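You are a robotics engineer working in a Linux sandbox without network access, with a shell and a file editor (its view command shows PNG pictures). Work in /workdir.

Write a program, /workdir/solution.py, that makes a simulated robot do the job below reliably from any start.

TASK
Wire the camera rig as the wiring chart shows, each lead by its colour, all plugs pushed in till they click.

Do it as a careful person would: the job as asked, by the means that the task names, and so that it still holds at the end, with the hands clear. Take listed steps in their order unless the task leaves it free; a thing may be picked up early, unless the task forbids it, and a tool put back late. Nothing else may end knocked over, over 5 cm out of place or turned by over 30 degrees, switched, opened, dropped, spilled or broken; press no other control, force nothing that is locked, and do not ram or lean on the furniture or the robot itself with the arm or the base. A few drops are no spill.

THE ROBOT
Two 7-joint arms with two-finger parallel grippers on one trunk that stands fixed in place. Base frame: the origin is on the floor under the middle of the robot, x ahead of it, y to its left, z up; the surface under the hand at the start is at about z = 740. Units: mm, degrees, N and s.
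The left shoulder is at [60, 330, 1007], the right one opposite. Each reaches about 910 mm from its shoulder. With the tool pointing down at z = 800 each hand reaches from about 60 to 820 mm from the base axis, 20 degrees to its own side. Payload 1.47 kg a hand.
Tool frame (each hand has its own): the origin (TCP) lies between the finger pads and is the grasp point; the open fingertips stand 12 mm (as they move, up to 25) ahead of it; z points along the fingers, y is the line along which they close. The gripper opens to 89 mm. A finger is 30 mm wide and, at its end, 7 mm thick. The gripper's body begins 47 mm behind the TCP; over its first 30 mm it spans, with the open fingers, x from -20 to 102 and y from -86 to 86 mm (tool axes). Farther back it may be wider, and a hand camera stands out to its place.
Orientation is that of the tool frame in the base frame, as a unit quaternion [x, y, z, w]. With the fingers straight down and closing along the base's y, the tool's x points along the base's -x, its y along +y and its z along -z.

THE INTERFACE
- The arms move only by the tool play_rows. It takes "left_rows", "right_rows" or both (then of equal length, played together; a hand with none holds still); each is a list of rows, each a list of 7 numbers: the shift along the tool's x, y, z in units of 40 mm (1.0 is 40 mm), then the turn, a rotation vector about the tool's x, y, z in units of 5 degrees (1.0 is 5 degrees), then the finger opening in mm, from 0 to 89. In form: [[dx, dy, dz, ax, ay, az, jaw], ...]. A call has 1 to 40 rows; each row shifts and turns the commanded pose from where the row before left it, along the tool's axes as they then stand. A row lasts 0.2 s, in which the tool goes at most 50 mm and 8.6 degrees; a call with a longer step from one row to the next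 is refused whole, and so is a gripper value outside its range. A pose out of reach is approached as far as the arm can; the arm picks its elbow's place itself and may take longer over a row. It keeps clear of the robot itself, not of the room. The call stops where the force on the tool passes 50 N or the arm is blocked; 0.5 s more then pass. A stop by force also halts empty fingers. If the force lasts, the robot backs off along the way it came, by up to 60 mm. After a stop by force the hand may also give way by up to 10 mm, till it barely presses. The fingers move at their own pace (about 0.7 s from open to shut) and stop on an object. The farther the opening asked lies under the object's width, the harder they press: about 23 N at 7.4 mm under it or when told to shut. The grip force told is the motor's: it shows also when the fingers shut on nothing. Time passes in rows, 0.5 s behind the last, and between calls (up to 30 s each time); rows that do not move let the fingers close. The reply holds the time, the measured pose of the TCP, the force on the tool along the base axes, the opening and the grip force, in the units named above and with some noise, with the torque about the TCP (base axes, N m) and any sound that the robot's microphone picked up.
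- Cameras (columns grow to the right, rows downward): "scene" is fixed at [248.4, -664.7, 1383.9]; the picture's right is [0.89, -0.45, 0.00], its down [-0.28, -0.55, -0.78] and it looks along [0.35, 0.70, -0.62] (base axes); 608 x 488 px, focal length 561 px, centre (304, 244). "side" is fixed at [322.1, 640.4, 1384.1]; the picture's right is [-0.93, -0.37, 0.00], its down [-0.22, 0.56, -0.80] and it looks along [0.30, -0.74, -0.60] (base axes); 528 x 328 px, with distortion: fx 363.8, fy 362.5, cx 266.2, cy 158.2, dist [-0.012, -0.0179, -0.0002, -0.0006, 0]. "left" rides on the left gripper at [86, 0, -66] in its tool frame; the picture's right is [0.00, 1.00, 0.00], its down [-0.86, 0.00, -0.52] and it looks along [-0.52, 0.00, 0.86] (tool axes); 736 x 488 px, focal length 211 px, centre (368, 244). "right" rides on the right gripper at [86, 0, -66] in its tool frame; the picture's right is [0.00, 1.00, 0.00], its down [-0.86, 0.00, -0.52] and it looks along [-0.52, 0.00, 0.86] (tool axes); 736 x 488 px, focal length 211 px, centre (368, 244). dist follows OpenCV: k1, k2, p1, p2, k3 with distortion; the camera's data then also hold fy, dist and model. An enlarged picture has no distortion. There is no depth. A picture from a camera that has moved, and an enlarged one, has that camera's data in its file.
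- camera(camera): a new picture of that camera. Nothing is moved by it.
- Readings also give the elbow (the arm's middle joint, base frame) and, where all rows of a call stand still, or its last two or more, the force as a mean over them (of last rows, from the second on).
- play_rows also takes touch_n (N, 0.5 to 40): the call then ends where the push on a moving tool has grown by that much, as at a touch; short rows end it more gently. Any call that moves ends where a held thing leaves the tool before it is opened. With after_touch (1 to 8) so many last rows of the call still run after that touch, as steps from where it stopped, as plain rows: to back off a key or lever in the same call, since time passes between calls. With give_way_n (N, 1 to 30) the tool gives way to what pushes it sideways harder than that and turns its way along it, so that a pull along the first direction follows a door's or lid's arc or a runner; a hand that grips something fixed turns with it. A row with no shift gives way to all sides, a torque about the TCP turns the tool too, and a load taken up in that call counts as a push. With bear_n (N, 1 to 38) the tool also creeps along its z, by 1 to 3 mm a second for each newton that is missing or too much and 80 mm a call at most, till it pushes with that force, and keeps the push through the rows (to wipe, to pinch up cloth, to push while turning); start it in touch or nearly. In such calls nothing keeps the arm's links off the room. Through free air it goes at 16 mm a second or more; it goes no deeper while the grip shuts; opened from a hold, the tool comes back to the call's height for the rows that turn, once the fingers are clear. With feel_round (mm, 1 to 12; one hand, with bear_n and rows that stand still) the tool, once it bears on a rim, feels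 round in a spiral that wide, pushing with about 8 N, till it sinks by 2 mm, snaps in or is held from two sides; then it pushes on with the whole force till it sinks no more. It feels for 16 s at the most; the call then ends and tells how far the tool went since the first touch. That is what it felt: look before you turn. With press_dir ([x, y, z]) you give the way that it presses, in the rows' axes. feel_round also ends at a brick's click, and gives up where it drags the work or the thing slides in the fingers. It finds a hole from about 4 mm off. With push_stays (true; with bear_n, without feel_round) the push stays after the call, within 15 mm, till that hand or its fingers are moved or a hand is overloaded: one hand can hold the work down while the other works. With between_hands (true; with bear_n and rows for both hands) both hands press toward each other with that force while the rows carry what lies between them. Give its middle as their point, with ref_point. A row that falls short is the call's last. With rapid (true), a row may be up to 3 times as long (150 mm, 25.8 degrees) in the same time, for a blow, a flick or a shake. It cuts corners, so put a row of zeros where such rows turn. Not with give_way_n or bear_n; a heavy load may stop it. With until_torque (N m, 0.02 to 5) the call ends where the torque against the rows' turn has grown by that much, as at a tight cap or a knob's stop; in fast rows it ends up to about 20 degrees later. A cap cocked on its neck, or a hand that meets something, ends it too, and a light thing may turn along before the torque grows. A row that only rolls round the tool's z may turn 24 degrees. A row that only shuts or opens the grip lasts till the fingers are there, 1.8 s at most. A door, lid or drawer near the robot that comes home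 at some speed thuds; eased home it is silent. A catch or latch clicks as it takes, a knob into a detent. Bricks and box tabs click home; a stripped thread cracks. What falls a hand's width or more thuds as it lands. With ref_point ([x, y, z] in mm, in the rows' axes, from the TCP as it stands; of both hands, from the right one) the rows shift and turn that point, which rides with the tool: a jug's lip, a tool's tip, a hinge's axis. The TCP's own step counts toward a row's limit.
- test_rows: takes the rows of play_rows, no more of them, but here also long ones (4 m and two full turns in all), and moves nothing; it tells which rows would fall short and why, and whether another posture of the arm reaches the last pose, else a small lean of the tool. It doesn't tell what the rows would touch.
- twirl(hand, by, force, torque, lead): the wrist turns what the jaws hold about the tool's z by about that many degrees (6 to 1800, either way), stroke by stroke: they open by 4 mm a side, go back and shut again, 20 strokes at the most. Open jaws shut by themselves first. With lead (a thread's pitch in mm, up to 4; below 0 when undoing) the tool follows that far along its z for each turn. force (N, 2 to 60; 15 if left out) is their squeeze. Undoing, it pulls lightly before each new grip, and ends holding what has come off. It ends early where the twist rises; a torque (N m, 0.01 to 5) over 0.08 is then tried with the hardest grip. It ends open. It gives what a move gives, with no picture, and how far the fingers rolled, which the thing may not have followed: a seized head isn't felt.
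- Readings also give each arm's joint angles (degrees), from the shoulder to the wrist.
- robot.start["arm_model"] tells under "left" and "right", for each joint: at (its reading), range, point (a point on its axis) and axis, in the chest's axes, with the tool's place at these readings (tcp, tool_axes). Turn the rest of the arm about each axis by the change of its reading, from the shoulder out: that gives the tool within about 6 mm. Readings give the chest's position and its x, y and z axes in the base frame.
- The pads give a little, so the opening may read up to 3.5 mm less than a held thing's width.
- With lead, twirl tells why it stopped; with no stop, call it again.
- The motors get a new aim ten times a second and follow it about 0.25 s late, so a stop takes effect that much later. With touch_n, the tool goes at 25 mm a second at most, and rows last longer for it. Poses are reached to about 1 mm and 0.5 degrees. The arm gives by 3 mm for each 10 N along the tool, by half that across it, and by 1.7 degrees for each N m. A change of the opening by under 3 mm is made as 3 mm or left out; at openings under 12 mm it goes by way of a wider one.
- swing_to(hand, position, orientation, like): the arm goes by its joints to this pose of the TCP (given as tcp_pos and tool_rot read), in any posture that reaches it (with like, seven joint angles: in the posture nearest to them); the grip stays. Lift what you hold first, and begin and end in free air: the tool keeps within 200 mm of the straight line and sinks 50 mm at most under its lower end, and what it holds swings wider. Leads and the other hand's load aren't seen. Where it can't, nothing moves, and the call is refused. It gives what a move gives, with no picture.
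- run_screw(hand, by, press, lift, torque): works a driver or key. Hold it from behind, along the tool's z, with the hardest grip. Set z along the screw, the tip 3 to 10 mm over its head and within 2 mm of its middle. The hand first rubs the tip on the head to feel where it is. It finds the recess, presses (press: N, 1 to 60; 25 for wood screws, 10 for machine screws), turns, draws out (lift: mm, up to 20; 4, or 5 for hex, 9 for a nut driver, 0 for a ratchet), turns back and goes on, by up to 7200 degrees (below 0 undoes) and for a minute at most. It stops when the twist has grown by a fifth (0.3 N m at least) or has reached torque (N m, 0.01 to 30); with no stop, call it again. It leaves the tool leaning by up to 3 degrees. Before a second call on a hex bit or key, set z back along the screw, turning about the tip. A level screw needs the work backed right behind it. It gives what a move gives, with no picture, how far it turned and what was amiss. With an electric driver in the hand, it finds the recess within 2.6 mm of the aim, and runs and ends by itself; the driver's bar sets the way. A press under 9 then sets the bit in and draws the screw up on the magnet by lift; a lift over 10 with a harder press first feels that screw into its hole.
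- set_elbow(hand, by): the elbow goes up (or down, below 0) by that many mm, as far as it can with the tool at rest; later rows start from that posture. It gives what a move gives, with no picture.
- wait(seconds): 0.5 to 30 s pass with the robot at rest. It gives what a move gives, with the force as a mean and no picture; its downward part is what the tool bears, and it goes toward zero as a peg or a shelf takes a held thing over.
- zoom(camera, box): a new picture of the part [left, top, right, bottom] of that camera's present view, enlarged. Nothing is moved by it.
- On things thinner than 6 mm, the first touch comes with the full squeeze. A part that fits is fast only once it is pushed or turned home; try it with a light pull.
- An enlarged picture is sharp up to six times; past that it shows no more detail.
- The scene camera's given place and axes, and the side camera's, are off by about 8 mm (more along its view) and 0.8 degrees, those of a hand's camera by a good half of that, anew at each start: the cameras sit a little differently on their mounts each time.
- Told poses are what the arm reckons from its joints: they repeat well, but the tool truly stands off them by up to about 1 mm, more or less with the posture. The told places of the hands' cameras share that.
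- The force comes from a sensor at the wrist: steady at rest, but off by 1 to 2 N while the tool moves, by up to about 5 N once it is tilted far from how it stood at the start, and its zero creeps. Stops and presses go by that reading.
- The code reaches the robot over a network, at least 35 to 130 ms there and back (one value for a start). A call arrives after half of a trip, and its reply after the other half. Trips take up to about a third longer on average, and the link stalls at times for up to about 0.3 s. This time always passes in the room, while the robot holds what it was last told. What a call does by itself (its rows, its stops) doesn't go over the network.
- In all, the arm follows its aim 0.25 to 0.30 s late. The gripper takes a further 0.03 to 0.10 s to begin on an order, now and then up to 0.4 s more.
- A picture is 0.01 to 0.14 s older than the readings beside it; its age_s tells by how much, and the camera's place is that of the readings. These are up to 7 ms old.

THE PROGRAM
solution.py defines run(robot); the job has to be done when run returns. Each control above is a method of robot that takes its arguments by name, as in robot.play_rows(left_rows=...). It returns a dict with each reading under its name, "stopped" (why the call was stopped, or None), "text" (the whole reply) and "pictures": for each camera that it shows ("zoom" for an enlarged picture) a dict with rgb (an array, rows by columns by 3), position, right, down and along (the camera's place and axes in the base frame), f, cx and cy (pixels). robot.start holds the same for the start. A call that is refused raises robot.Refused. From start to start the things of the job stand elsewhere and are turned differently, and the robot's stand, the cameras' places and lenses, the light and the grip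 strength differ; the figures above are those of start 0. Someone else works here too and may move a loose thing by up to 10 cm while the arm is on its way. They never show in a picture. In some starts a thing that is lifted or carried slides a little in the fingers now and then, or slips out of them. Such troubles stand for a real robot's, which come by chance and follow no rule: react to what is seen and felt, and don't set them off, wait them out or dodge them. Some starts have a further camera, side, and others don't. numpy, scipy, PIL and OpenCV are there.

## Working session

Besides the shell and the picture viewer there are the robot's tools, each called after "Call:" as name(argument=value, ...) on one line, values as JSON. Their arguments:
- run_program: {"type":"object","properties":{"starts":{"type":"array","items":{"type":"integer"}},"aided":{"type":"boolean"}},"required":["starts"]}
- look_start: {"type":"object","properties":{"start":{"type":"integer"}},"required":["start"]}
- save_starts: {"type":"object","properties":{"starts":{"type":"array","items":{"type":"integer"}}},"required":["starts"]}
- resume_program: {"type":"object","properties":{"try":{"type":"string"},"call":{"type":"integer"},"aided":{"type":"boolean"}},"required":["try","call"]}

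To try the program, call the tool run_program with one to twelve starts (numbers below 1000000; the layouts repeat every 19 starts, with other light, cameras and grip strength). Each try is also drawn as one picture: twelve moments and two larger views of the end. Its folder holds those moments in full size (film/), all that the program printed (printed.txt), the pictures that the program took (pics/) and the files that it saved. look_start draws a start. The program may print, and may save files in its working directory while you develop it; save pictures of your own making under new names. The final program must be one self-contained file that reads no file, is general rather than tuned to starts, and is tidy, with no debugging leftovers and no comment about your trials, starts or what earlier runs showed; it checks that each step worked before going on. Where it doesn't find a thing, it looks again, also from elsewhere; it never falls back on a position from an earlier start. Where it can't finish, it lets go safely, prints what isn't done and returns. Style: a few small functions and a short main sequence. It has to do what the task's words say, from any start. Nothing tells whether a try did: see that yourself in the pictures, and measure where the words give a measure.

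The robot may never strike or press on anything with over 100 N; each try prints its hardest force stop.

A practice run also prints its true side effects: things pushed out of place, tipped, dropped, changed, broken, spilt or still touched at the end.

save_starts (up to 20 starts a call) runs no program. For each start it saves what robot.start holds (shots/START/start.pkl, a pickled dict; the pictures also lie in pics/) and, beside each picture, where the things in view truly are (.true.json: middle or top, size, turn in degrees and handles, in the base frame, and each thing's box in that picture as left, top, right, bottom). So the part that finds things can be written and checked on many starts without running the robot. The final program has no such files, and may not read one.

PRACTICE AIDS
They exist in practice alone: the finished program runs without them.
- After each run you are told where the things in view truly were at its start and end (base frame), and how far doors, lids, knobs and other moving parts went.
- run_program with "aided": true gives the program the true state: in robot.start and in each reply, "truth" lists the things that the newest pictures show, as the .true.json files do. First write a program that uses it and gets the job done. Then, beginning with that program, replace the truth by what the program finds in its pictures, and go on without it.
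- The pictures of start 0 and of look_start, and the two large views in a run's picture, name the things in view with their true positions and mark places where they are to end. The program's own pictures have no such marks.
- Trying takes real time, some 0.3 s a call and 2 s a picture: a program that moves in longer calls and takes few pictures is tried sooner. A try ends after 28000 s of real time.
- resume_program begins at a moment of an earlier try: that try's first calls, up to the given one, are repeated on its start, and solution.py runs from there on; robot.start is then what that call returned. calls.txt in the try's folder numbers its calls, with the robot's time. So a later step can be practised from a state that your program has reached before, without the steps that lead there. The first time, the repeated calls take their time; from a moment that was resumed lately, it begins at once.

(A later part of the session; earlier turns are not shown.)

Call:
run_program(starts=[399,400,401,402,403,404,405,406,407,408,409,410], aided=false)

```text
start 399: the program ran to its end; ended at 1154 s after 658 calls; force stops 0; side effects: none; picture: runs/033_start399/film.png
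truly, at the start (base frame, mm): yellow lead middle [428.0, 110.0, 743.0]; yellow plug middle [510.0, -38.0, 746.0], turned -145.0 degrees; yellow plug middle [537.0, 1.0, 746.0], turned -151.0 degrees; green lead middle [606.0, -342.0, 744.0]; green plug middle [622.0, -182.0, 746.0], turned -13.0 degrees; green plug middle [665.0, -192.0, 746.0], turned -13.0 degrees; orange lead middle [429.0, 230.0, 744.0]; orange plug middle [462.0, 65.0, 746.0], turned -157.0 degrees; orange plug middle [514.0, 96.0, 746.0], turned -158.0 degrees; blue lead middle [532.0, -351.0, 744.0]; blue plug middle [486.0, -194.0, 746.0], turned 9.0 degrees; blue plug middle [528.0, -193.0, 746.0], turned 3.0 degrees
truly, at the end (base frame, mm): yellow lead middle [536.0, 192.0, 759.0]; yellow plug middle [688.0, 90.0, 790.0], turned -90.0 degrees; yellow plug middle [688.0, 293.0, 790.0], turned -90.0 degrees; green lead middle [572.0, 63.0, 767.0]; green plug middle [687.0, 257.0, 790.0], turned -90.0 degrees; green plug middle [687.0, -38.0, 790.0], turned -90.0 degrees; orange lead middle [548.0, -106.0, 765.0]; orange plug middle [688.0, -267.0, 790.0], turned -90.0 degrees; orange plug middle [688.0, 50.0, 790.0], turned -90.0 degrees; blue lead middle [546.0, -168.0, 763.0]; blue plug middle [687.0, -114.0, 790.0], turned -91.0 degrees; blue plug middle [687.0, -303.0, 790.0], turned -90.0 degrees

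start 400: the program ran to its end; ended at 960 s after 549 calls; force stops 0; side effects: none; picture: runs/033_start400/film.png
truly, at the start (base frame, mm): yellow lead middle [588.0, 165.0, 743.0]; yellow plug middle [607.0, 4.0, 746.0], turned -165.0 degrees; yellow plug middle [650.0, 15.0, 746.0], turned -165.0 degrees; green lead middle [640.0, -250.0, 743.0]; green plug middle [613.0, -91.0, 746.0], turned 2.0 degrees; green plug middle [657.0, -89.0, 746.0], turned 2.0 degrees; orange lead middle [502.0, 179.0, 743.0]; orange plug middle [507.0, 16.0, 746.0], turned -171.0 degrees; orange plug middle [550.0, 24.0, 746.0], turned -171.0 degrees; blue lead middle [522.0, -216.0, 743.0]; blue plug middle [493.0, -57.0, 746.0], turned 2.0 degrees; blue plug middle [537.0, -55.0, 746.0], turned 2.0 degrees
truly, at the end (base frame, mm): yellow lead middle [536.0, 198.0, 760.0]; yellow plug middle [688.0, 90.0, 790.0], turned -90.0 degrees; yellow plug middle [688.0, 293.0, 790.0], turned -90.0 degrees; green lead middle [546.0, 106.0, 762.0]; green plug middle [688.0, 257.0, 790.0], turned -90.0 degrees; green plug middle [687.0, -38.0, 790.0], turned -90.0 degrees; orange lead middle [548.0, -107.0, 764.0]; orange plug middle [688.0, -267.0, 790.0], turned -90.0 degrees; orange plug middle [688.0, 50.0, 790.0], turned -90.0 degrees; blue lead middle [535.0, -212.0, 761.0]; blue plug middle [688.0, -114.0, 790.0], turned -90.0 degrees; blue plug middle [688.0, -303.0, 790.0], turned -90.0 degrees

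start 401: the program ran to its end; ended at 920 s after 538 calls; force stops 0; side effects: none; picture: runs/033_start401/film.png
truly, at the start (base frame, mm): yellow lead middle [653.0, 259.0, 743.0]; yellow plug middle [629.0, 99.0, 746.0], turned 179.0 degrees; yellow plug middle [673.0, 98.0, 746.0], turned 179.0 degrees; green lead middle [576.0, -181.0, 743.0]; green plug middle [624.0, -27.0, 746.0], turned -24.0 degrees; green plug middle [664.0, -46.0, 746.0], turned -26.0 degrees; orange lead middle [459.0, 112.0, 743.0]; orange plug middle [535.0, -31.0, 746.0], turned -144.0 degrees; orange plug middle [570.0, -5.0, 746.0], turned -144.0 degrees; blue lead middle [486.0, -271.0, 744.0]; blue plug middle [468.0, -100.0, 746.0], turned 1.0 degrees; blue plug middle [505.0, -124.0, 747.0], turned 5.0 degrees
truly, at the end (base frame, mm): yellow lead middle [536.0, 195.0, 760.0]; yellow plug middle [688.0, 90.0, 790.0], turned -90.0 degrees; yellow plug middle [688.0, 293.0, 790.0], turned -90.0 degrees; green lead middle [546.0, 108.0, 763.0]; green plug middle [687.0, 257.0, 790.0], turned -90.0 degrees; green plug middle [688.0, -37.0, 790.0], turned -90.0 degrees; orange lead middle [548.0, -107.0, 764.0]; orange plug middle [688.0, -267.0, 790.0], turned -90.0 degrees; orange plug middle [688.0, 50.0, 790.0], turned -90.0 degrees; blue lead middle [535.0, -212.0, 761.0]; blue plug middle [688.0, -114.0, 790.0], turned -90.0 degrees; blue plug middle [688.0, -303.0, 790.0], turned -90.0 degrees

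start 402: the program ran to its end; ended at 975 s after 562 calls; force stops 0; side effects: none; picture: runs/033_start402/film.png
truly, at the start (base frame, mm): yellow lead middle [643.0, 282.0, 743.0]; yellow plug middle [622.0, 129.0, 746.0], turned 167.0 degrees; yellow plug middle [665.0, 118.0, 746.0], turned 167.0 degrees; green lead middle [634.0, -195.0, 743.0]; green plug middle [595.0, -48.0, 746.0], turned 23.0 degrees; green plug middle [637.0, -31.0, 746.0], turned 22.0 degrees; orange lead middle [550.0, 289.0, 743.0]; orange plug middle [512.0, 131.0, 746.0], turned 174.0 degrees; orange plug middle [556.0, 127.0, 746.0], turned 174.0 degrees; blue lead middle [602.0, -116.0, 743.0]; blue plug middle [530.0, 29.0, 746.0], turned 18.0 degrees; blue plug middle [572.0, 42.0, 746.0], turned 21.0 degrees
truly, at the end (base frame, mm): yellow lead middle [536.0, 230.0, 761.0]; yellow plug middle [688.0, 140.0, 790.0], turned -90.0 degrees; yellow plug middle [688.0, 343.0, 790.0], turned -90.0 degrees; green lead middle [546.0, 169.0, 764.0]; green plug middle [687.0, 307.0, 790.0], turned -90.0 degrees; green plug middle [687.0, 12.0, 790.0], turned -90.0 degrees; orange lead middle [548.0, -57.0, 764.0]; orange plug middle [688.0, -217.0, 790.0], turned -90.0 degrees; orange plug middle [688.0, 100.0, 790.0], turned -90.0 degrees; blue lead middle [535.0, -163.0, 761.0]; blue plug middle [688.0, -64.0, 790.0], turned -90.0 degrees; blue plug middle [687.0, -253.0, 790.0], turned -90.0 degrees

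start 403: the program ran to its end; ended at 970 s after 564 calls; force stops 0; side effects: none; picture: runs/033_start403/film.png
truly, at the start (base frame, mm): yellow lead middle [548.0, 317.0, 743.0]; yellow plug middle [584.0, 160.0, 746.0], turned -159.0 degrees; yellow plug middle [625.0, 175.0, 746.0], turned -159.0 degrees; green lead middle [618.0, -157.0, 743.0]; green plug middle [616.0, 5.0, 746.0], turned -3.0 degrees; green plug middle [659.0, 0.0, 746.0], turned -7.0 degrees; orange lead middle [622.0, 226.0, 746.0]; orange plug middle [524.0, 100.0, 746.0], turned 153.0 degrees; orange plug middle [563.0, 81.0, 746.0], turned 153.0 degrees; blue lead middle [580.0, -257.0, 744.0]; blue plug middle [503.0, -108.0, 746.0], turned 21.0 degrees; blue plug middle [538.0, -111.0, 747.0], turned 25.0 degrees
truly, at the end (base frame, mm): yellow lead middle [575.0, 172.0, 767.0]; yellow plug middle [688.0, 140.0, 790.0], turned -90.0 degrees; yellow plug middle [688.0, 343.0, 790.0], turned -89.0 degrees; green lead middle [563.0, 128.0, 766.0]; green plug middle [687.0, 307.0, 790.0], turned -90.0 degrees; green plug middle [687.0, 12.0, 790.0], turned -90.0 degrees; orange lead middle [598.0, 11.0, 777.0]; orange plug middle [688.0, -216.0, 790.0], turned -91.0 degrees; orange plug middle [688.0, 100.0, 790.0], turned -90.0 degrees; blue lead middle [535.0, -162.0, 761.0]; blue plug middle [688.0, -64.0, 790.0], turned -90.0 degrees; blue plug middle [688.0, -253.0, 790.0], turned -90.0 degrees

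start 404: the program ran to its end; ended at 946 s after 550 calls; force stops 0; side effects: none; picture: runs/033_start404/film.png
truly, at the start (base frame, mm): yellow lead middle [591.0, 172.0, 743.0]; yellow plug middle [614.0, 13.0, 746.0], turned -162.0 degrees; yellow plug middle [650.0, 21.0, 746.0], turned -166.0 degrees; green lead middle [582.0, -377.0, 744.0]; green plug middle [583.0, -216.0, 747.0], turned -7.0 degrees; green plug middle [625.0, -221.0, 746.0], turned -8.0 degrees; orange lead middle [545.0, 43.0, 743.0]; orange plug middle [613.0, -104.0, 746.0], turned -147.0 degrees; orange plug middle [650.0, -81.0, 746.0], turned -146.0 degrees; blue lead middle [526.0, -258.0, 743.0]; blue plug middle [472.0, -106.0, 746.0], turned 12.0 degrees; blue plug middle [516.0, -97.0, 746.0], turned 12.0 degrees
truly, at the end (base frame, mm): yellow lead middle [536.0, 148.0, 760.0]; yellow plug middle [688.0, 40.0, 790.0], turned -90.0 degrees; yellow plug middle [688.0, 243.0, 790.0], turned -90.0 degrees; green lead middle [546.0, 56.0, 763.0]; green plug middle [688.0, 207.0, 790.0], turned -90.0 degrees; green plug middle [688.0, -88.0, 790.0], turned -90.0 degrees; orange lead middle [548.0, -157.0, 764.0]; orange plug middle [688.0, -317.0, 790.0], turned -90.0 degrees; orange plug middle [688.0, 0.0, 790.0], turned -90.0 degrees; blue lead middle [535.0, -263.0, 761.0]; blue plug middle [688.0, -164.0, 790.0], turned -90.0 degrees; blue plug middle [688.0, -353.0, 790.0], turned -90.0 degrees

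start 405: the program ran to its end; ended at 1124 s after 623 calls; force stops 0; side effects: none; picture: runs/033_start405/film.png
truly, at the start (base frame, mm): yellow lead middle [642.0, 134.0, 743.0]; yellow plug middle [582.0, -14.0, 746.0], turned 163.0 degrees; yellow plug middle [624.0, -27.0, 746.0], turned 163.0 degrees; green lead middle [564.0, -317.0, 743.0]; green plug middle [588.0, -163.0, 746.0], turned -14.0 degrees; green plug middle [628.0, -165.0, 746.0], turned -19.0 degrees; orange lead middle [536.0, 259.0, 743.0]; orange plug middle [491.0, 103.0, 746.0], turned 172.0 degrees; orange plug middle [535.0, 97.0, 746.0], turned 172.0 degrees; blue lead middle [462.0, -212.0, 743.0]; blue plug middle [515.0, -53.0, 746.0], turned -26.0 degrees; blue plug middle [548.0, -86.0, 746.0], turned -15.0 degrees
truly, at the end (base frame, mm): yellow lead middle [536.0, 195.0, 760.0]; yellow plug middle [688.0, 90.0, 790.0], turned -90.0 degrees; yellow plug middle [688.0, 293.0, 790.0], turned -90.0 degrees; green lead middle [545.0, 109.0, 763.0]; green plug middle [687.0, 257.0, 790.0], turned -90.0 degrees; green plug middle [688.0, -38.0, 790.0], turned -90.0 degrees; orange lead middle [548.0, -107.0, 764.0]; orange plug middle [688.0, -267.0, 790.0], turned -90.0 degrees; orange plug middle [688.0, 50.0, 790.0], turned -90.0 degrees; blue lead middle [535.0, -213.0, 761.0]; blue plug middle [687.0, -114.0, 790.0], turned -90.0 degrees; blue plug middle [688.0, -303.0, 790.0], turned -90.0 degrees

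start 406: the program ran to its end; ended at 929 s after 545 calls; force stops 0; side effects: none; picture: runs/033_start406/film.png
truly, at the start (base frame, mm): yellow lead middle [580.0, 221.0, 743.0]; yellow plug middle [596.0, 59.0, 746.0], turned -166.0 degrees; yellow plug middle [639.0, 70.0, 746.0], turned -166.0 degrees; green lead middle [649.0, -318.0, 743.0]; green plug middle [626.0, -159.0, 746.0], turned 0.0 degrees; green plug middle [670.0, -158.0, 746.0], turned 1.0 degrees; orange lead middle [461.0, 174.0, 743.0]; orange plug middle [453.0, 12.0, 746.0], turned -175.0 degrees; orange plug middle [497.0, 16.0, 746.0], turned -175.0 degrees; blue lead middle [576.0, -226.0, 743.0]; blue plug middle [523.0, -85.0, 746.0], turned 31.0 degrees; blue plug middle [561.0, -62.0, 746.0], turned 31.0 degrees
truly, at the end (base frame, mm): yellow lead middle [536.0, 150.0, 760.0]; yellow plug middle [688.0, 40.0, 790.0], turned -90.0 degrees; yellow plug middle [688.0, 243.0, 790.0], turned -90.0 degrees; green lead middle [546.0, 56.0, 763.0]; green plug middle [687.0, 207.0, 790.0], turned -90.0 degrees; green plug middle [688.0, -88.0, 790.0], turned -90.0 degrees; orange lead middle [548.0, -156.0, 764.0]; orange plug middle [688.0, -317.0, 790.0], turned -90.0 degrees; orange plug middle [688.0, 0.0, 790.0], turned -90.0 degrees; blue lead middle [537.0, -242.0, 761.0]; blue plug middle [688.0, -164.0, 790.0], turned -90.0 degrees; blue plug middle [688.0, -353.0, 790.0], turned -90.0 degrees

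start 407: the program ran to its end; ended at 930 s after 543 calls; force stops 0; side effects: none; picture: runs/033_start407/film.png
truly, at the start (base frame, mm): yellow lead middle [635.0, 238.0, 743.0]; yellow plug middle [578.0, 86.0, 746.0], turned 167.0 degrees; yellow plug middle [621.0, 76.0, 746.0], turned 167.0 degrees; green lead middle [602.0, -250.0, 743.0]; green plug middle [626.0, -91.0, 746.0], turned -16.0 degrees; green plug middle [668.0, -103.0, 746.0], turned -16.0 degrees; orange lead middle [528.0, 260.0, 743.0]; orange plug middle [455.0, 115.0, 746.0], turned 161.0 degrees; orange plug middle [496.0, 101.0, 746.0], turned 161.0 degrees; blue lead middle [428.0, -217.0, 743.0]; blue plug middle [503.0, -74.0, 746.0], turned -36.0 degrees; blue plug middle [539.0, -99.0, 746.0], turned -36.0 degrees
truly, at the end (base frame, mm): yellow lead middle [536.0, 251.0, 760.0]; yellow plug middle [688.0, 140.0, 790.0], turned -90.0 degrees; yellow plug middle [688.0, 343.0, 790.0], turned -90.0 degrees; green lead middle [546.0, 158.0, 763.0]; green plug middle [687.0, 307.0, 790.0], turned -90.0 degrees; green plug middle [687.0, 12.0, 790.0], turned -90.0 degrees; orange lead middle [548.0, -57.0, 764.0]; orange plug middle [688.0, -217.0, 790.0], turned -90.0 degrees; orange plug middle [688.0, 100.0, 790.0], turned -90.0 degrees; blue lead middle [535.0, -162.0, 761.0]; blue plug middle [688.0, -64.0, 790.0], turned -90.0 degrees; blue plug middle [688.0, -253.0, 790.0], turned -90.0 degrees

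start 408: the program ran to its end; ended at 927 s after 547 calls; force stops 0; side effects: none; picture: runs/033_start408/film.png
truly, at the start (base frame, mm): yellow lead middle [662.0, 284.0, 743.0]; yellow plug middle [617.0, 136.0, 746.0], turned 157.0 degrees; yellow plug middle [658.0, 119.0, 746.0], turned 157.0 degrees; green lead middle [625.0, -204.0, 743.0]; green plug middle [603.0, -44.0, 746.0], turned 0.0 degrees; green plug middle [647.0, -44.0, 746.0], turned 0.0 degrees; orange lead middle [578.0, 210.0, 743.0]; orange plug middle [534.0, 54.0, 746.0], turned 172.0 degrees; orange plug middle [577.0, 48.0, 746.0], turned 172.0 degrees; blue lead middle [545.0, -200.0, 743.0]; blue plug middle [522.0, -40.0, 746.0], turned 0.0 degrees; blue plug middle [566.0, -40.0, 746.0], turned 0.0 degrees
truly, at the end (base frame, mm): yellow lead middle [537.0, 178.0, 761.0]; yellow plug middle [688.0, 90.0, 790.0], turned -90.0 degrees; yellow plug middle [688.0, 293.0, 790.0], turned -90.0 degrees; green lead middle [546.0, 108.0, 763.0]; green plug middle [687.0, 257.0, 790.0], turned -90.0 degrees; green plug middle [688.0, -37.0, 790.0], turned -90.0 degrees; orange lead middle [549.0, -108.0, 764.0]; orange plug middle [688.0, -267.0, 790.0], turned -90.0 degrees; orange plug middle [688.0, 50.0, 790.0], turned -90.0 degrees; blue lead middle [535.0, -212.0, 761.0]; blue plug middle [688.0, -114.0, 790.0], turned -90.0 degrees; blue plug middle [688.0, -303.0, 790.0], turned -90.0 degrees

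start 409: the program ran to its end; ended at 971 s after 562 calls; force stops 0; side effects: none; picture: runs/033_start409/film.png
truly, at the start (base frame, mm): yellow lead middle [600.0, 244.0, 744.0]; yellow plug middle [631.0, 100.0, 747.0], turned -151.0 degrees; yellow plug middle [669.0, 88.0, 746.0], turned -167.0 degrees; green lead middle [585.0, -181.0, 743.0]; green plug middle [576.0, -19.0, 746.0], turned -4.0 degrees; green plug middle [620.0, -23.0, 746.0], turned -4.0 degrees; orange lead middle [547.0, 184.0, 744.0]; orange plug middle [478.0, 38.0, 746.0], turned 162.0 degrees; orange plug middle [520.0, 24.0, 746.0], turned 162.0 degrees; blue lead middle [431.0, -273.0, 743.0]; blue plug middle [467.0, -115.0, 746.0], turned -21.0 degrees; blue plug middle [508.0, -131.0, 746.0], turned -21.0 degrees
truly, at the end (base frame, mm): yellow lead middle [548.0, 147.0, 766.0]; yellow plug middle [688.0, 90.0, 790.0], turned -90.0 degrees; yellow plug middle [688.0, 293.0, 790.0], turned -90.0 degrees; green lead middle [571.0, 82.0, 765.0]; green plug middle [687.0, 257.0, 790.0], turned -90.0 degrees; green plug middle [687.0, -38.0, 790.0], turned -90.0 degrees; orange lead middle [563.0, -68.0, 774.0]; orange plug middle [688.0, -267.0, 790.0], turned -90.0 degrees; orange plug middle [688.0, 50.0, 790.0], turned -90.0 degrees; blue lead middle [535.0, -213.0, 761.0]; blue plug middle [688.0, -114.0, 790.0], turned -90.0 degrees; blue plug middle [688.0, -303.0, 790.0], turned -90.0 degrees

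start 410: the program ran to its end; ended at 1079 s after 628 calls; force stops 0; side effects: none; picture: runs/033_start410/film.png
truly, at the start (base frame, mm): yellow lead middle [613.0, 264.0, 743.0]; yellow plug middle [579.0, 105.0, 746.0], turned 176.0 degrees; yellow plug middle [623.0, 102.0, 746.0], turned 176.0 degrees; green lead middle [600.0, -245.0, 743.0]; green plug middle [580.0, -85.0, 746.0], turned -1.0 degrees; green plug middle [624.0, -86.0, 746.0], turned -1.0 degrees; orange lead middle [568.0, 78.0, 743.0]; orange plug middle [624.0, 19.0, 746.0], turned 145.0 degrees; orange plug middle [660.0, -6.0, 746.0], turned 145.0 degrees; blue lead middle [459.0, -167.0, 743.0]; blue plug middle [481.0, -7.0, 746.0], turned -16.0 degrees; blue plug middle [524.0, -19.0, 746.0], turned -16.0 degrees
truly, at the end (base frame, mm): yellow lead middle [536.0, 194.0, 760.0]; yellow plug middle [688.0, 90.0, 790.0], turned -90.0 degrees; yellow plug middle [688.0, 293.0, 790.0], turned -90.0 degrees; green lead middle [621.0, 27.0, 779.0]; green plug middle [687.0, 257.0, 790.0], turned -89.0 degrees; green plug middle [687.0, -38.0, 790.0], turned -90.0 degrees; orange lead middle [602.0, -146.0, 771.0]; orange plug middle [688.0, -267.0, 790.0], turned -90.0 degrees; orange plug middle [688.0, 50.0, 790.0], turned -90.0 degrees; blue lead middle [588.0, -158.0, 772.0]; blue plug middle [688.0, -113.0, 790.0], turned -90.0 degrees; blue plug middle [688.0, -302.0, 790.0], turned -91.0 degrees
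```

```bash
cd /workdir && md5sum solution.py final_033.py && for d in runs/033_start*; do echo "$d: $(wc -c < $d/printed.txt) bytes printed: $(head -c 300 $d/printed.txt)  | calls $(wc -l < $d/calls.txt)"; done; ls runs/033_start410 runs/033_start410/film
```

```text
11d4d8cded4fa4fdb3fa2f9020c50a68  solution.py
11d4d8cded4fa4fdb3fa2f9020c50a68  final_033.py
runs/033_start399: 0 bytes printed:   | calls 658
runs/033_start400: 0 bytes printed:   | calls 549
runs/033_start401: 0 bytes printed:   | calls 538
runs/033_start402: 0 bytes printed:   | calls 562
runs/033_start403: 0 bytes printed:   | calls 564
runs/033_start404: 0 bytes printed:   | calls 550
runs/033_start405: 0 bytes printed:   | calls 623
runs/033_start406: 0 bytes printed:   | calls 545
runs/033_start407: 0 bytes printed:   | calls 543
runs/033_start408: 0 bytes printed:   | calls 547
runs/033_start409: 0 bytes printed:   | calls 562
runs/033_start410: 0 bytes printed:   | calls 628
runs/033_start410:
calls.txt
film
film.png
pics
printed.txt
solution.py

runs/033_start410/film:
00_0s.png
01_34s.png
02_70s.png
03_130s.png
04_185s.png
05_258s.png
06_368s.png
07_507s.png
08_660s.png
09_813s.png
10_949s.png
11_1079s.png
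```

View /workdir/runs/033_start410/film.png

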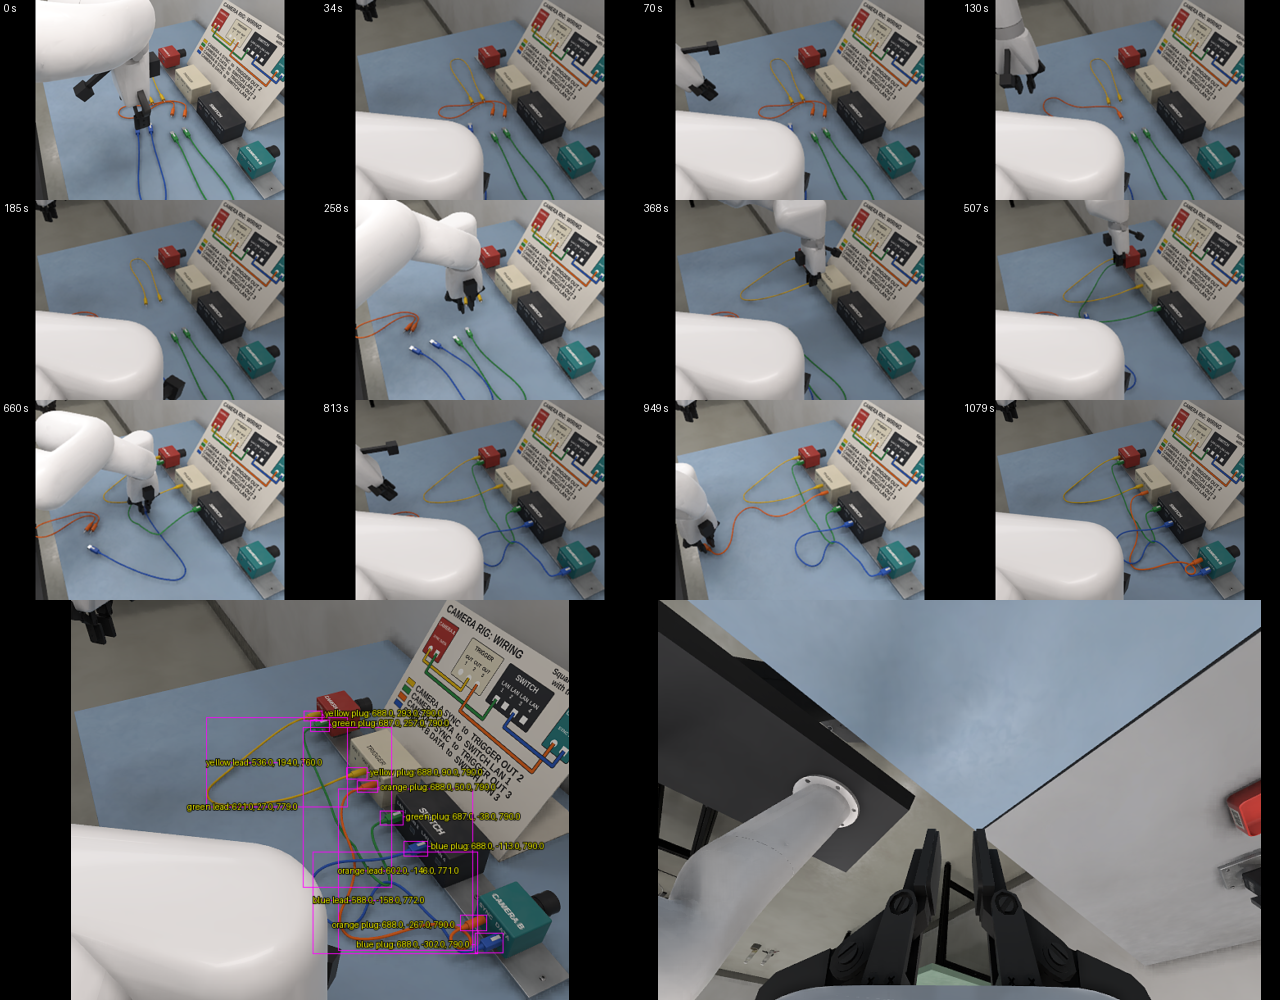

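View /workdir/runs/033_start403/film.png

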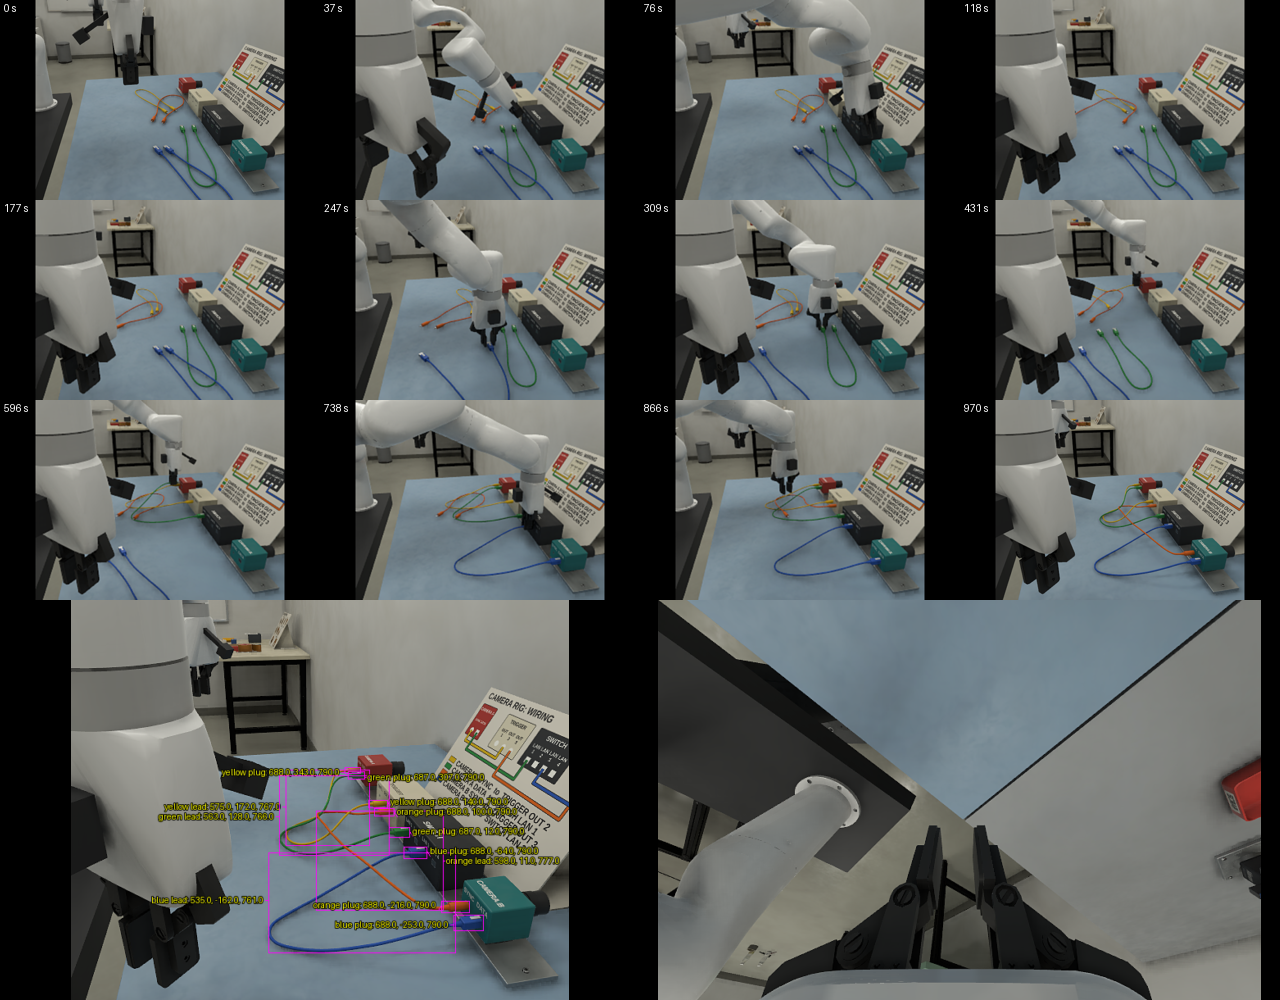

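Call:
run_program(starts=[411,412,413,414,415,416,417,418,425,429,441,446], aided=false)

```text
start 411: the program ran to its end; ended at 948 s after 539 calls; force stops 0; side effects: none; picture: runs/034_start411/film.png
truly, at the start (base frame, mm): yellow lead middle [677.0, 218.0, 776.0]; yellow plug middle [587.0, 93.0, 746.0], turned 155.0 degrees; yellow plug middle [628.0, 74.0, 746.0], turned 155.0 degrees; green lead middle [621.0, -232.0, 743.0]; green plug middle [592.0, -73.0, 746.0], turned 3.0 degrees; green plug middle [636.0, -71.0, 746.0], turned 3.0 degrees; orange lead middle [519.0, 221.0, 743.0]; orange plug middle [445.0, 77.0, 746.0], turned 160.0 degrees; orange plug middle [486.0, 62.0, 746.0], turned 160.0 degrees; blue lead middle [492.0, -257.0, 743.0]; blue plug middle [479.0, -96.0, 746.0], turned -3.0 degrees; blue plug middle [523.0, -98.0, 746.0], turned -3.0 degrees
truly, at the end (base frame, mm): yellow lead middle [566.0, 231.0, 783.0]; yellow plug middle [688.0, 90.0, 790.0], turned 90.0 degrees; yellow plug middle [688.0, 293.0, 790.0], turned -90.0 degrees; green lead middle [546.0, 108.0, 762.0]; green plug middle [687.0, 257.0, 790.0], turned -90.0 degrees; green plug middle [688.0, -38.0, 790.0], turned -90.0 degrees; orange lead middle [548.0, -107.0, 764.0]; orange plug middle [688.0, -267.0, 789.0], turned -90.0 degrees; orange plug middle [688.0, 50.0, 790.0], turned -90.0 degrees; blue lead middle [535.0, -213.0, 761.0]; blue plug middle [688.0, -114.0, 790.0], turned -90.0 degrees; blue plug middle [688.0, -303.0, 790.0], turned -90.0 degrees

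start 412: the program ran to its end; ended at 922 s after 536 calls; force stops 0; side effects: none; picture: runs/034_start412/film.png
truly, at the start (base frame, mm): yellow lead middle [664.0, 253.0, 743.0]; yellow plug middle [609.0, 111.0, 746.0], turned 150.0 degrees; yellow plug middle [647.0, 89.0, 746.0], turned 150.0 degrees; green lead middle [624.0, -242.0, 743.0]; green plug middle [589.0, -84.0, 746.0], turned 5.0 degrees; green plug middle [632.0, -80.0, 746.0], turned 5.0 degrees; orange lead middle [513.0, 210.0, 743.0]; orange plug middle [467.0, 55.0, 746.0], turned 172.0 degrees; orange plug middle [511.0, 48.0, 746.0], turned 172.0 degrees; blue lead middle [497.0, -261.0, 743.0]; blue plug middle [481.0, -100.0, 746.0], turned -2.0 degrees; blue plug middle [525.0, -101.0, 746.0], turned -2.0 degrees
truly, at the end (base frame, mm): yellow lead middle [537.0, 174.0, 761.0]; yellow plug middle [688.0, 90.0, 790.0], turned -90.0 degrees; yellow plug middle [688.0, 293.0, 790.0], turned -90.0 degrees; green lead middle [545.0, 109.0, 763.0]; green plug middle [687.0, 257.0, 790.0], turned -90.0 degrees; green plug middle [687.0, -37.0, 790.0], turned -90.0 degrees; orange lead middle [549.0, -108.0, 764.0]; orange plug middle [688.0, -267.0, 790.0], turned -90.0 degrees; orange plug middle [688.0, 50.0, 790.0], turned -90.0 degrees; blue lead middle [535.0, -212.0, 761.0]; blue plug middle [688.0, -114.0, 790.0], turned -90.0 degrees; blue plug middle [688.0, -303.0, 790.0], turned -90.0 degrees

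start 413: the program ran to its end; ended at 1008 s after 573 calls; force stops 0; side effects: none; picture: runs/034_start413/film.png
truly, at the start (base frame, mm): yellow lead middle [629.0, 289.0, 743.0]; yellow plug middle [621.0, 133.0, 746.0], turned 173.0 degrees; yellow plug middle [665.0, 128.0, 746.0], turned 173.0 degrees; green lead middle [640.0, -167.0, 743.0]; green plug middle [580.0, -17.0, 746.0], turned 14.0 degrees; green plug middle [623.0, -6.0, 746.0], turned 14.0 degrees; orange lead middle [490.0, 323.0, 743.0]; orange plug middle [494.0, 161.0, 746.0], turned -171.0 degrees; orange plug middle [537.0, 168.0, 746.0], turned -171.0 degrees; blue lead middle [430.0, -197.0, 743.0]; blue plug middle [488.0, -46.0, 746.0], turned -29.0 degrees; blue plug middle [526.0, -67.0, 746.0], turned -29.0 degrees
truly, at the end (base frame, mm): yellow lead middle [536.0, 232.0, 761.0]; yellow plug middle [688.0, 140.0, 790.0], turned -90.0 degrees; yellow plug middle [688.0, 343.0, 790.0], turned -90.0 degrees; green lead middle [547.0, 166.0, 762.0]; green plug middle [688.0, 307.0, 790.0], turned -90.0 degrees; green plug middle [687.0, 12.0, 790.0], turned -90.0 degrees; orange lead middle [549.0, -57.0, 764.0]; orange plug middle [688.0, -217.0, 790.0], turned -90.0 degrees; orange plug middle [688.0, 100.0, 790.0], turned -90.0 degrees; blue lead middle [535.0, -163.0, 761.0]; blue plug middle [688.0, -64.0, 790.0], turned -90.0 degrees; blue plug middle [687.0, -253.0, 790.0], turned -90.0 degrees

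start 414: the program ran to its end; ended at 960 s after 558 calls; force stops 0; side effects: none; picture: runs/034_start414/film.png
truly, at the start (base frame, mm): yellow lead middle [589.0, 270.0, 743.0]; yellow plug middle [589.0, 108.0, 746.0], turned -172.0 degrees; yellow plug middle [633.0, 114.0, 746.0], turned -172.0 degrees; green lead middle [659.0, -163.0, 743.0]; green plug middle [629.0, -12.0, 746.0], turned 16.0 degrees; green plug middle [671.0, 1.0, 746.0], turned 16.0 degrees; orange lead middle [471.0, 274.0, 743.0]; orange plug middle [482.0, 113.0, 746.0], turned -168.0 degrees; orange plug middle [525.0, 122.0, 746.0], turned -168.0 degrees; blue lead middle [425.0, -128.0, 743.0]; blue plug middle [472.0, 26.0, 746.0], turned -25.0 degrees; blue plug middle [512.0, 8.0, 746.0], turned -25.0 degrees
truly, at the end (base frame, mm): yellow lead middle [536.0, 245.0, 760.0]; yellow plug middle [688.0, 140.0, 790.0], turned -90.0 degrees; yellow plug middle [688.0, 343.0, 790.0], turned -90.0 degrees; green lead middle [546.0, 166.0, 763.0]; green plug middle [687.0, 307.0, 790.0], turned -90.0 degrees; green plug middle [687.0, 12.0, 790.0], turned -90.0 degrees; orange lead middle [548.0, -56.0, 764.0]; orange plug middle [688.0, -217.0, 790.0], turned -90.0 degrees; orange plug middle [688.0, 100.0, 790.0], turned -90.0 degrees; blue lead middle [535.0, -162.0, 761.0]; blue plug middle [688.0, -64.0, 790.0], turned -90.0 degrees; blue plug middle [688.0, -253.0, 790.0], turned -90.0 degrees

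start 415: the program ran to its end; ended at 940 s after 545 calls; force stops 0; side effects: none; picture: runs/034_start415/film.png
truly, at the start (base frame, mm): yellow lead middle [664.0, 242.0, 743.0]; yellow plug middle [616.0, 95.0, 746.0], turned 156.0 degrees; yellow plug middle [656.0, 77.0, 746.0], turned 156.0 degrees; green lead middle [656.0, -236.0, 743.0]; green plug middle [606.0, -90.0, 746.0], turned 24.0 degrees; green plug middle [646.0, -72.0, 746.0], turned 24.0 degrees; orange lead middle [530.0, 169.0, 743.0]; orange plug middle [558.0, 9.0, 746.0], turned -162.0 degrees; orange plug middle [600.0, 22.0, 746.0], turned -162.0 degrees; blue lead middle [465.0, -343.0, 743.0]; blue plug middle [471.0, -181.0, 746.0], turned -10.0 degrees; blue plug middle [514.0, -189.0, 746.0], turned -10.0 degrees
truly, at the end (base frame, mm): yellow lead middle [538.0, 169.0, 762.0]; yellow plug middle [688.0, 90.0, 790.0], turned -90.0 degrees; yellow plug middle [688.0, 293.0, 790.0], turned -90.0 degrees; green lead middle [546.0, 118.0, 764.0]; green plug middle [687.0, 257.0, 790.0], turned -90.0 degrees; green plug middle [687.0, -37.0, 790.0], turned -90.0 degrees; orange lead middle [549.0, -107.0, 763.0]; orange plug middle [688.0, -267.0, 790.0], turned -90.0 degrees; orange plug middle [688.0, 50.0, 790.0], turned -90.0 degrees; blue lead middle [535.0, -212.0, 761.0]; blue plug middle [688.0, -114.0, 790.0], turned -90.0 degrees; blue plug middle [688.0, -303.0, 790.0], turned -90.0 degrees

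start 416: the program ran to its end; ended at 981 s after 559 calls; force stops 0; side effects: none; picture: runs/034_start416/film.png
truly, at the start (base frame, mm): yellow lead middle [582.0, 249.0, 743.0]; yellow plug middle [604.0, 91.0, 746.0], turned -169.0 degrees; yellow plug middle [647.0, 99.0, 746.0], turned -160.0 degrees; green lead middle [644.0, -291.0, 743.0]; green plug middle [590.0, -138.0, 746.0], turned 12.0 degrees; green plug middle [633.0, -130.0, 746.0], turned 12.0 degrees; orange lead middle [491.0, 302.0, 744.0]; orange plug middle [485.0, 126.0, 746.0], turned -179.0 degrees; orange plug middle [527.0, 159.0, 746.0], turned -178.0 degrees; blue lead middle [472.0, -215.0, 743.0]; blue plug middle [496.0, -55.0, 746.0], turned -17.0 degrees; blue plug middle [539.0, -67.0, 746.0], turned -17.0 degrees
truly, at the end (base frame, mm): yellow lead middle [536.0, 195.0, 760.0]; yellow plug middle [688.0, 90.0, 790.0], turned -90.0 degrees; yellow plug middle [688.0, 293.0, 790.0], turned -90.0 degrees; green lead middle [546.0, 108.0, 763.0]; green plug middle [687.0, 257.0, 790.0], turned -90.0 degrees; green plug middle [688.0, -38.0, 790.0], turned -90.0 degrees; orange lead middle [548.0, -107.0, 764.0]; orange plug middle [688.0, -267.0, 790.0], turned -90.0 degrees; orange plug middle [688.0, 50.0, 790.0], turned -90.0 degrees; blue lead middle [535.0, -213.0, 761.0]; blue plug middle [688.0, -114.0, 790.0], turned -90.0 degrees; blue plug middle [687.0, -303.0, 790.0], turned -90.0 degrees

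start 417: the program ran to its end; ended at 961 s after 547 calls; force stops 0; side effects: none; picture: runs/034_start417/film.png
truly, at the start (base frame, mm): yellow lead middle [655.0, 264.0, 743.0]; yellow plug middle [590.0, 123.0, 747.0], turned 149.0 degrees; yellow plug middle [634.0, 100.0, 746.0], turned 149.0 degrees; green lead middle [656.0, -223.0, 744.0]; green plug middle [612.0, -75.0, 746.0], turned 20.0 degrees; green plug middle [653.0, -60.0, 746.0], turned 20.0 degrees; orange lead middle [579.0, 163.0, 743.0]; orange plug middle [569.0, 2.0, 746.0], turned -176.0 degrees; orange plug middle [612.0, 5.0, 746.0], turned -176.0 degrees; blue lead middle [618.0, -282.0, 743.0]; blue plug middle [514.0, -158.0, 746.0], turned 32.0 degrees; blue plug middle [552.0, -135.0, 746.0], turned 32.0 degrees
truly, at the end (base frame, mm): yellow lead middle [538.0, 173.0, 761.0]; yellow plug middle [688.0, 90.0, 790.0], turned -90.0 degrees; yellow plug middle [688.0, 293.0, 790.0], turned -90.0 degrees; green lead middle [547.0, 123.0, 763.0]; green plug middle [687.0, 257.0, 790.0], turned -90.0 degrees; green plug middle [687.0, -37.0, 790.0], turned -90.0 degrees; orange lead middle [549.0, -106.0, 764.0]; orange plug middle [688.0, -267.0, 790.0], turned -90.0 degrees; orange plug middle [688.0, 50.0, 790.0], turned -90.0 degrees; blue lead middle [535.0, -212.0, 761.0]; blue plug middle [687.0, -114.0, 790.0], turned -90.0 degrees; blue plug middle [688.0, -303.0, 790.0], turned -90.0 degrees

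start 418: the program ran to its end; ended at 969 s after 568 calls; force stops 0; side effects: none; picture: runs/034_start418/film.png
truly, at the start (base frame, mm): yellow lead middle [428.0, 110.0, 743.0]; yellow plug middle [510.0, -38.0, 746.0], turned -145.0 degrees; yellow plug middle [537.0, 1.0, 746.0], turned -151.0 degrees; green lead middle [606.0, -342.0, 744.0]; green plug middle [622.0, -181.0, 746.0], turned -13.0 degrees; green plug middle [665.0, -192.0, 746.0], turned -13.0 degrees; orange lead middle [429.0, 230.0, 744.0]; orange plug middle [462.0, 65.0, 746.0], turned -157.0 degrees; orange plug middle [514.0, 97.0, 746.0], turned -158.0 degrees; blue lead middle [532.0, -351.0, 744.0]; blue plug middle [486.0, -194.0, 746.0], turned 9.0 degrees; blue plug middle [528.0, -193.0, 746.0], turned 3.0 degrees
truly, at the end (base frame, mm): yellow lead middle [536.0, 194.0, 760.0]; yellow plug middle [688.0, 90.0, 790.0], turned -90.0 degrees; yellow plug middle [688.0, 293.0, 790.0], turned -90.0 degrees; green lead middle [548.0, 92.0, 762.0]; green plug middle [687.0, 257.0, 790.0], turned -90.0 degrees; green plug middle [688.0, -38.0, 790.0], turned -90.0 degrees; orange lead middle [548.0, -106.0, 764.0]; orange plug middle [688.0, -267.0, 790.0], turned -90.0 degrees; orange plug middle [688.0, 50.0, 790.0], turned -90.0 degrees; blue lead middle [561.0, -146.0, 764.0]; blue plug middle [688.0, -113.0, 790.0], turned -90.0 degrees; blue plug middle [688.0, -303.0, 790.0], turned -90.0 degrees

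start 425: the program ran to its end; ended at 940 s after 555 calls; force stops 0; side effects: none; picture: runs/034_start425/film.png
truly, at the start (base frame, mm): yellow lead middle [580.0, 221.0, 743.0]; yellow plug middle [596.0, 59.0, 746.0], turned -166.0 degrees; yellow plug middle [639.0, 70.0, 746.0], turned -166.0 degrees; green lead middle [649.0, -318.0, 743.0]; green plug middle [626.0, -159.0, 746.0], turned 0.0 degrees; green plug middle [670.0, -158.0, 746.0], turned 1.0 degrees; orange lead middle [461.0, 174.0, 743.0]; orange plug middle [453.0, 12.0, 746.0], turned -175.0 degrees; orange plug middle [497.0, 16.0, 746.0], turned -175.0 degrees; blue lead middle [576.0, -226.0, 743.0]; blue plug middle [523.0, -85.0, 746.0], turned 31.0 degrees; blue plug middle [561.0, -62.0, 746.0], turned 31.0 degrees
truly, at the end (base frame, mm): yellow lead middle [536.0, 145.0, 760.0]; yellow plug middle [688.0, 40.0, 790.0], turned -90.0 degrees; yellow plug middle [688.0, 243.0, 790.0], turned -90.0 degrees; green lead middle [546.0, 58.0, 762.0]; green plug middle [687.0, 207.0, 790.0], turned -90.0 degrees; green plug middle [688.0, -87.0, 790.0], turned -90.0 degrees; orange lead middle [548.0, -156.0, 764.0]; orange plug middle [688.0, -317.0, 790.0], turned -90.0 degrees; orange plug middle [688.0, 0.0, 790.0], turned -90.0 degrees; blue lead middle [537.0, -242.0, 761.0]; blue plug middle [688.0, -164.0, 790.0], turned -90.0 degrees; blue plug middle [688.0, -353.0, 790.0], turned -90.0 degrees

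start 429: the program ran to its end; ended at 880 s after 519 calls; force stops 0; side effects: none; picture: runs/034_start429/film.png
truly, at the start (base frame, mm): yellow lead middle [613.0, 264.0, 743.0]; yellow plug middle [579.0, 105.0, 746.0], turned 176.0 degrees; yellow plug middle [623.0, 102.0, 746.0], turned 176.0 degrees; green lead middle [600.0, -245.0, 743.0]; green plug middle [580.0, -85.0, 746.0], turned -1.0 degrees; green plug middle [624.0, -86.0, 746.0], turned -1.0 degrees; orange lead middle [568.0, 78.0, 743.0]; orange plug middle [624.0, 19.0, 746.0], turned 145.0 degrees; orange plug middle [660.0, -6.0, 746.0], turned 145.0 degrees; blue lead middle [459.0, -167.0, 743.0]; blue plug middle [481.0, -7.0, 746.0], turned -16.0 degrees; blue plug middle [524.0, -19.0, 746.0], turned -16.0 degrees
truly, at the end (base frame, mm): yellow lead middle [536.0, 196.0, 760.0]; yellow plug middle [688.0, 90.0, 790.0], turned -90.0 degrees; yellow plug middle [688.0, 293.0, 790.0], turned -90.0 degrees; green lead middle [546.0, 107.0, 761.0]; green plug middle [687.0, 257.0, 790.0], turned -90.0 degrees; green plug middle [687.0, -37.0, 790.0], turned -90.0 degrees; orange lead middle [599.0, -141.0, 766.0]; orange plug middle [688.0, -267.0, 790.0], turned -90.0 degrees; orange plug middle [688.0, 50.0, 790.0], turned -90.0 degrees; blue lead middle [536.0, -214.0, 760.0]; blue plug middle [687.0, -114.0, 790.0], turned -90.0 degrees; blue plug middle [688.0, -303.0, 790.0], turned -90.0 degrees

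start 441: the program ran to its end; ended at 996 s after 562 calls; force stops 0; side effects: none; picture: runs/034_start441/film.png
truly, at the start (base frame, mm): yellow lead middle [548.0, 317.0, 743.0]; yellow plug middle [584.0, 160.0, 746.0], turned -159.0 degrees; yellow plug middle [625.0, 175.0, 746.0], turned -159.0 degrees; green lead middle [618.0, -157.0, 743.0]; green plug middle [616.0, 5.0, 746.0], turned -3.0 degrees; green plug middle [659.0, 0.0, 746.0], turned -7.0 degrees; orange lead middle [622.0, 226.0, 746.0]; orange plug middle [524.0, 100.0, 746.0], turned 153.0 degrees; orange plug middle [563.0, 81.0, 746.0], turned 153.0 degrees; blue lead middle [580.0, -257.0, 744.0]; blue plug middle [503.0, -108.0, 746.0], turned 21.0 degrees; blue plug middle [538.0, -111.0, 747.0], turned 25.0 degrees
truly, at the end (base frame, mm): yellow lead middle [574.0, 172.0, 767.0]; yellow plug middle [688.0, 140.0, 790.0], turned -90.0 degrees; yellow plug middle [688.0, 343.0, 790.0], turned -89.0 degrees; green lead middle [563.0, 128.0, 766.0]; green plug middle [687.0, 307.0, 790.0], turned -90.0 degrees; green plug middle [687.0, 12.0, 790.0], turned -90.0 degrees; orange lead middle [598.0, 11.0, 777.0]; orange plug middle [688.0, -216.0, 790.0], turned -91.0 degrees; orange plug middle [688.0, 100.0, 790.0], turned -90.0 degrees; blue lead middle [535.0, -162.0, 761.0]; blue plug middle [688.0, -64.0, 790.0], turned -90.0 degrees; blue plug middle [688.0, -253.0, 790.0], turned -90.0 degrees

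start 446: the program ran to its end; ended at 952 s after 539 calls; force stops 0; side effects: none; picture: runs/034_start446/film.png
truly, at the start (base frame, mm): yellow lead middle [662.0, 284.0, 743.0]; yellow plug middle [617.0, 136.0, 746.0], turned 157.0 degrees; yellow plug middle [658.0, 119.0, 746.0], turned 157.0 degrees; green lead middle [625.0, -204.0, 743.0]; green plug middle [603.0, -44.0, 746.0], turned 0.0 degrees; green plug middle [647.0, -44.0, 746.0], turned 0.0 degrees; orange lead middle [578.0, 210.0, 743.0]; orange plug middle [534.0, 54.0, 746.0], turned 172.0 degrees; orange plug middle [577.0, 48.0, 746.0], turned 172.0 degrees; blue lead middle [545.0, -200.0, 743.0]; blue plug middle [522.0, -40.0, 746.0], turned 0.0 degrees; blue plug middle [566.0, -40.0, 746.0], turned 0.0 degrees
truly, at the end (base frame, mm): yellow lead middle [536.0, 180.0, 761.0]; yellow plug middle [688.0, 90.0, 790.0], turned -90.0 degrees; yellow plug middle [688.0, 293.0, 790.0], turned -90.0 degrees; green lead middle [546.0, 107.0, 763.0]; green plug middle [687.0, 257.0, 790.0], turned -90.0 degrees; green plug middle [688.0, -37.0, 790.0], turned -90.0 degrees; orange lead middle [549.0, -108.0, 764.0]; orange plug middle [688.0, -267.0, 790.0], turned -90.0 degrees; orange plug middle [688.0, 50.0, 790.0], turned -90.0 degrees; blue lead middle [535.0, -212.0, 761.0]; blue plug middle [688.0, -114.0, 790.0], turned -90.0 degrees; blue plug middle [688.0, -303.0, 790.0], turned -90.0 degrees
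```

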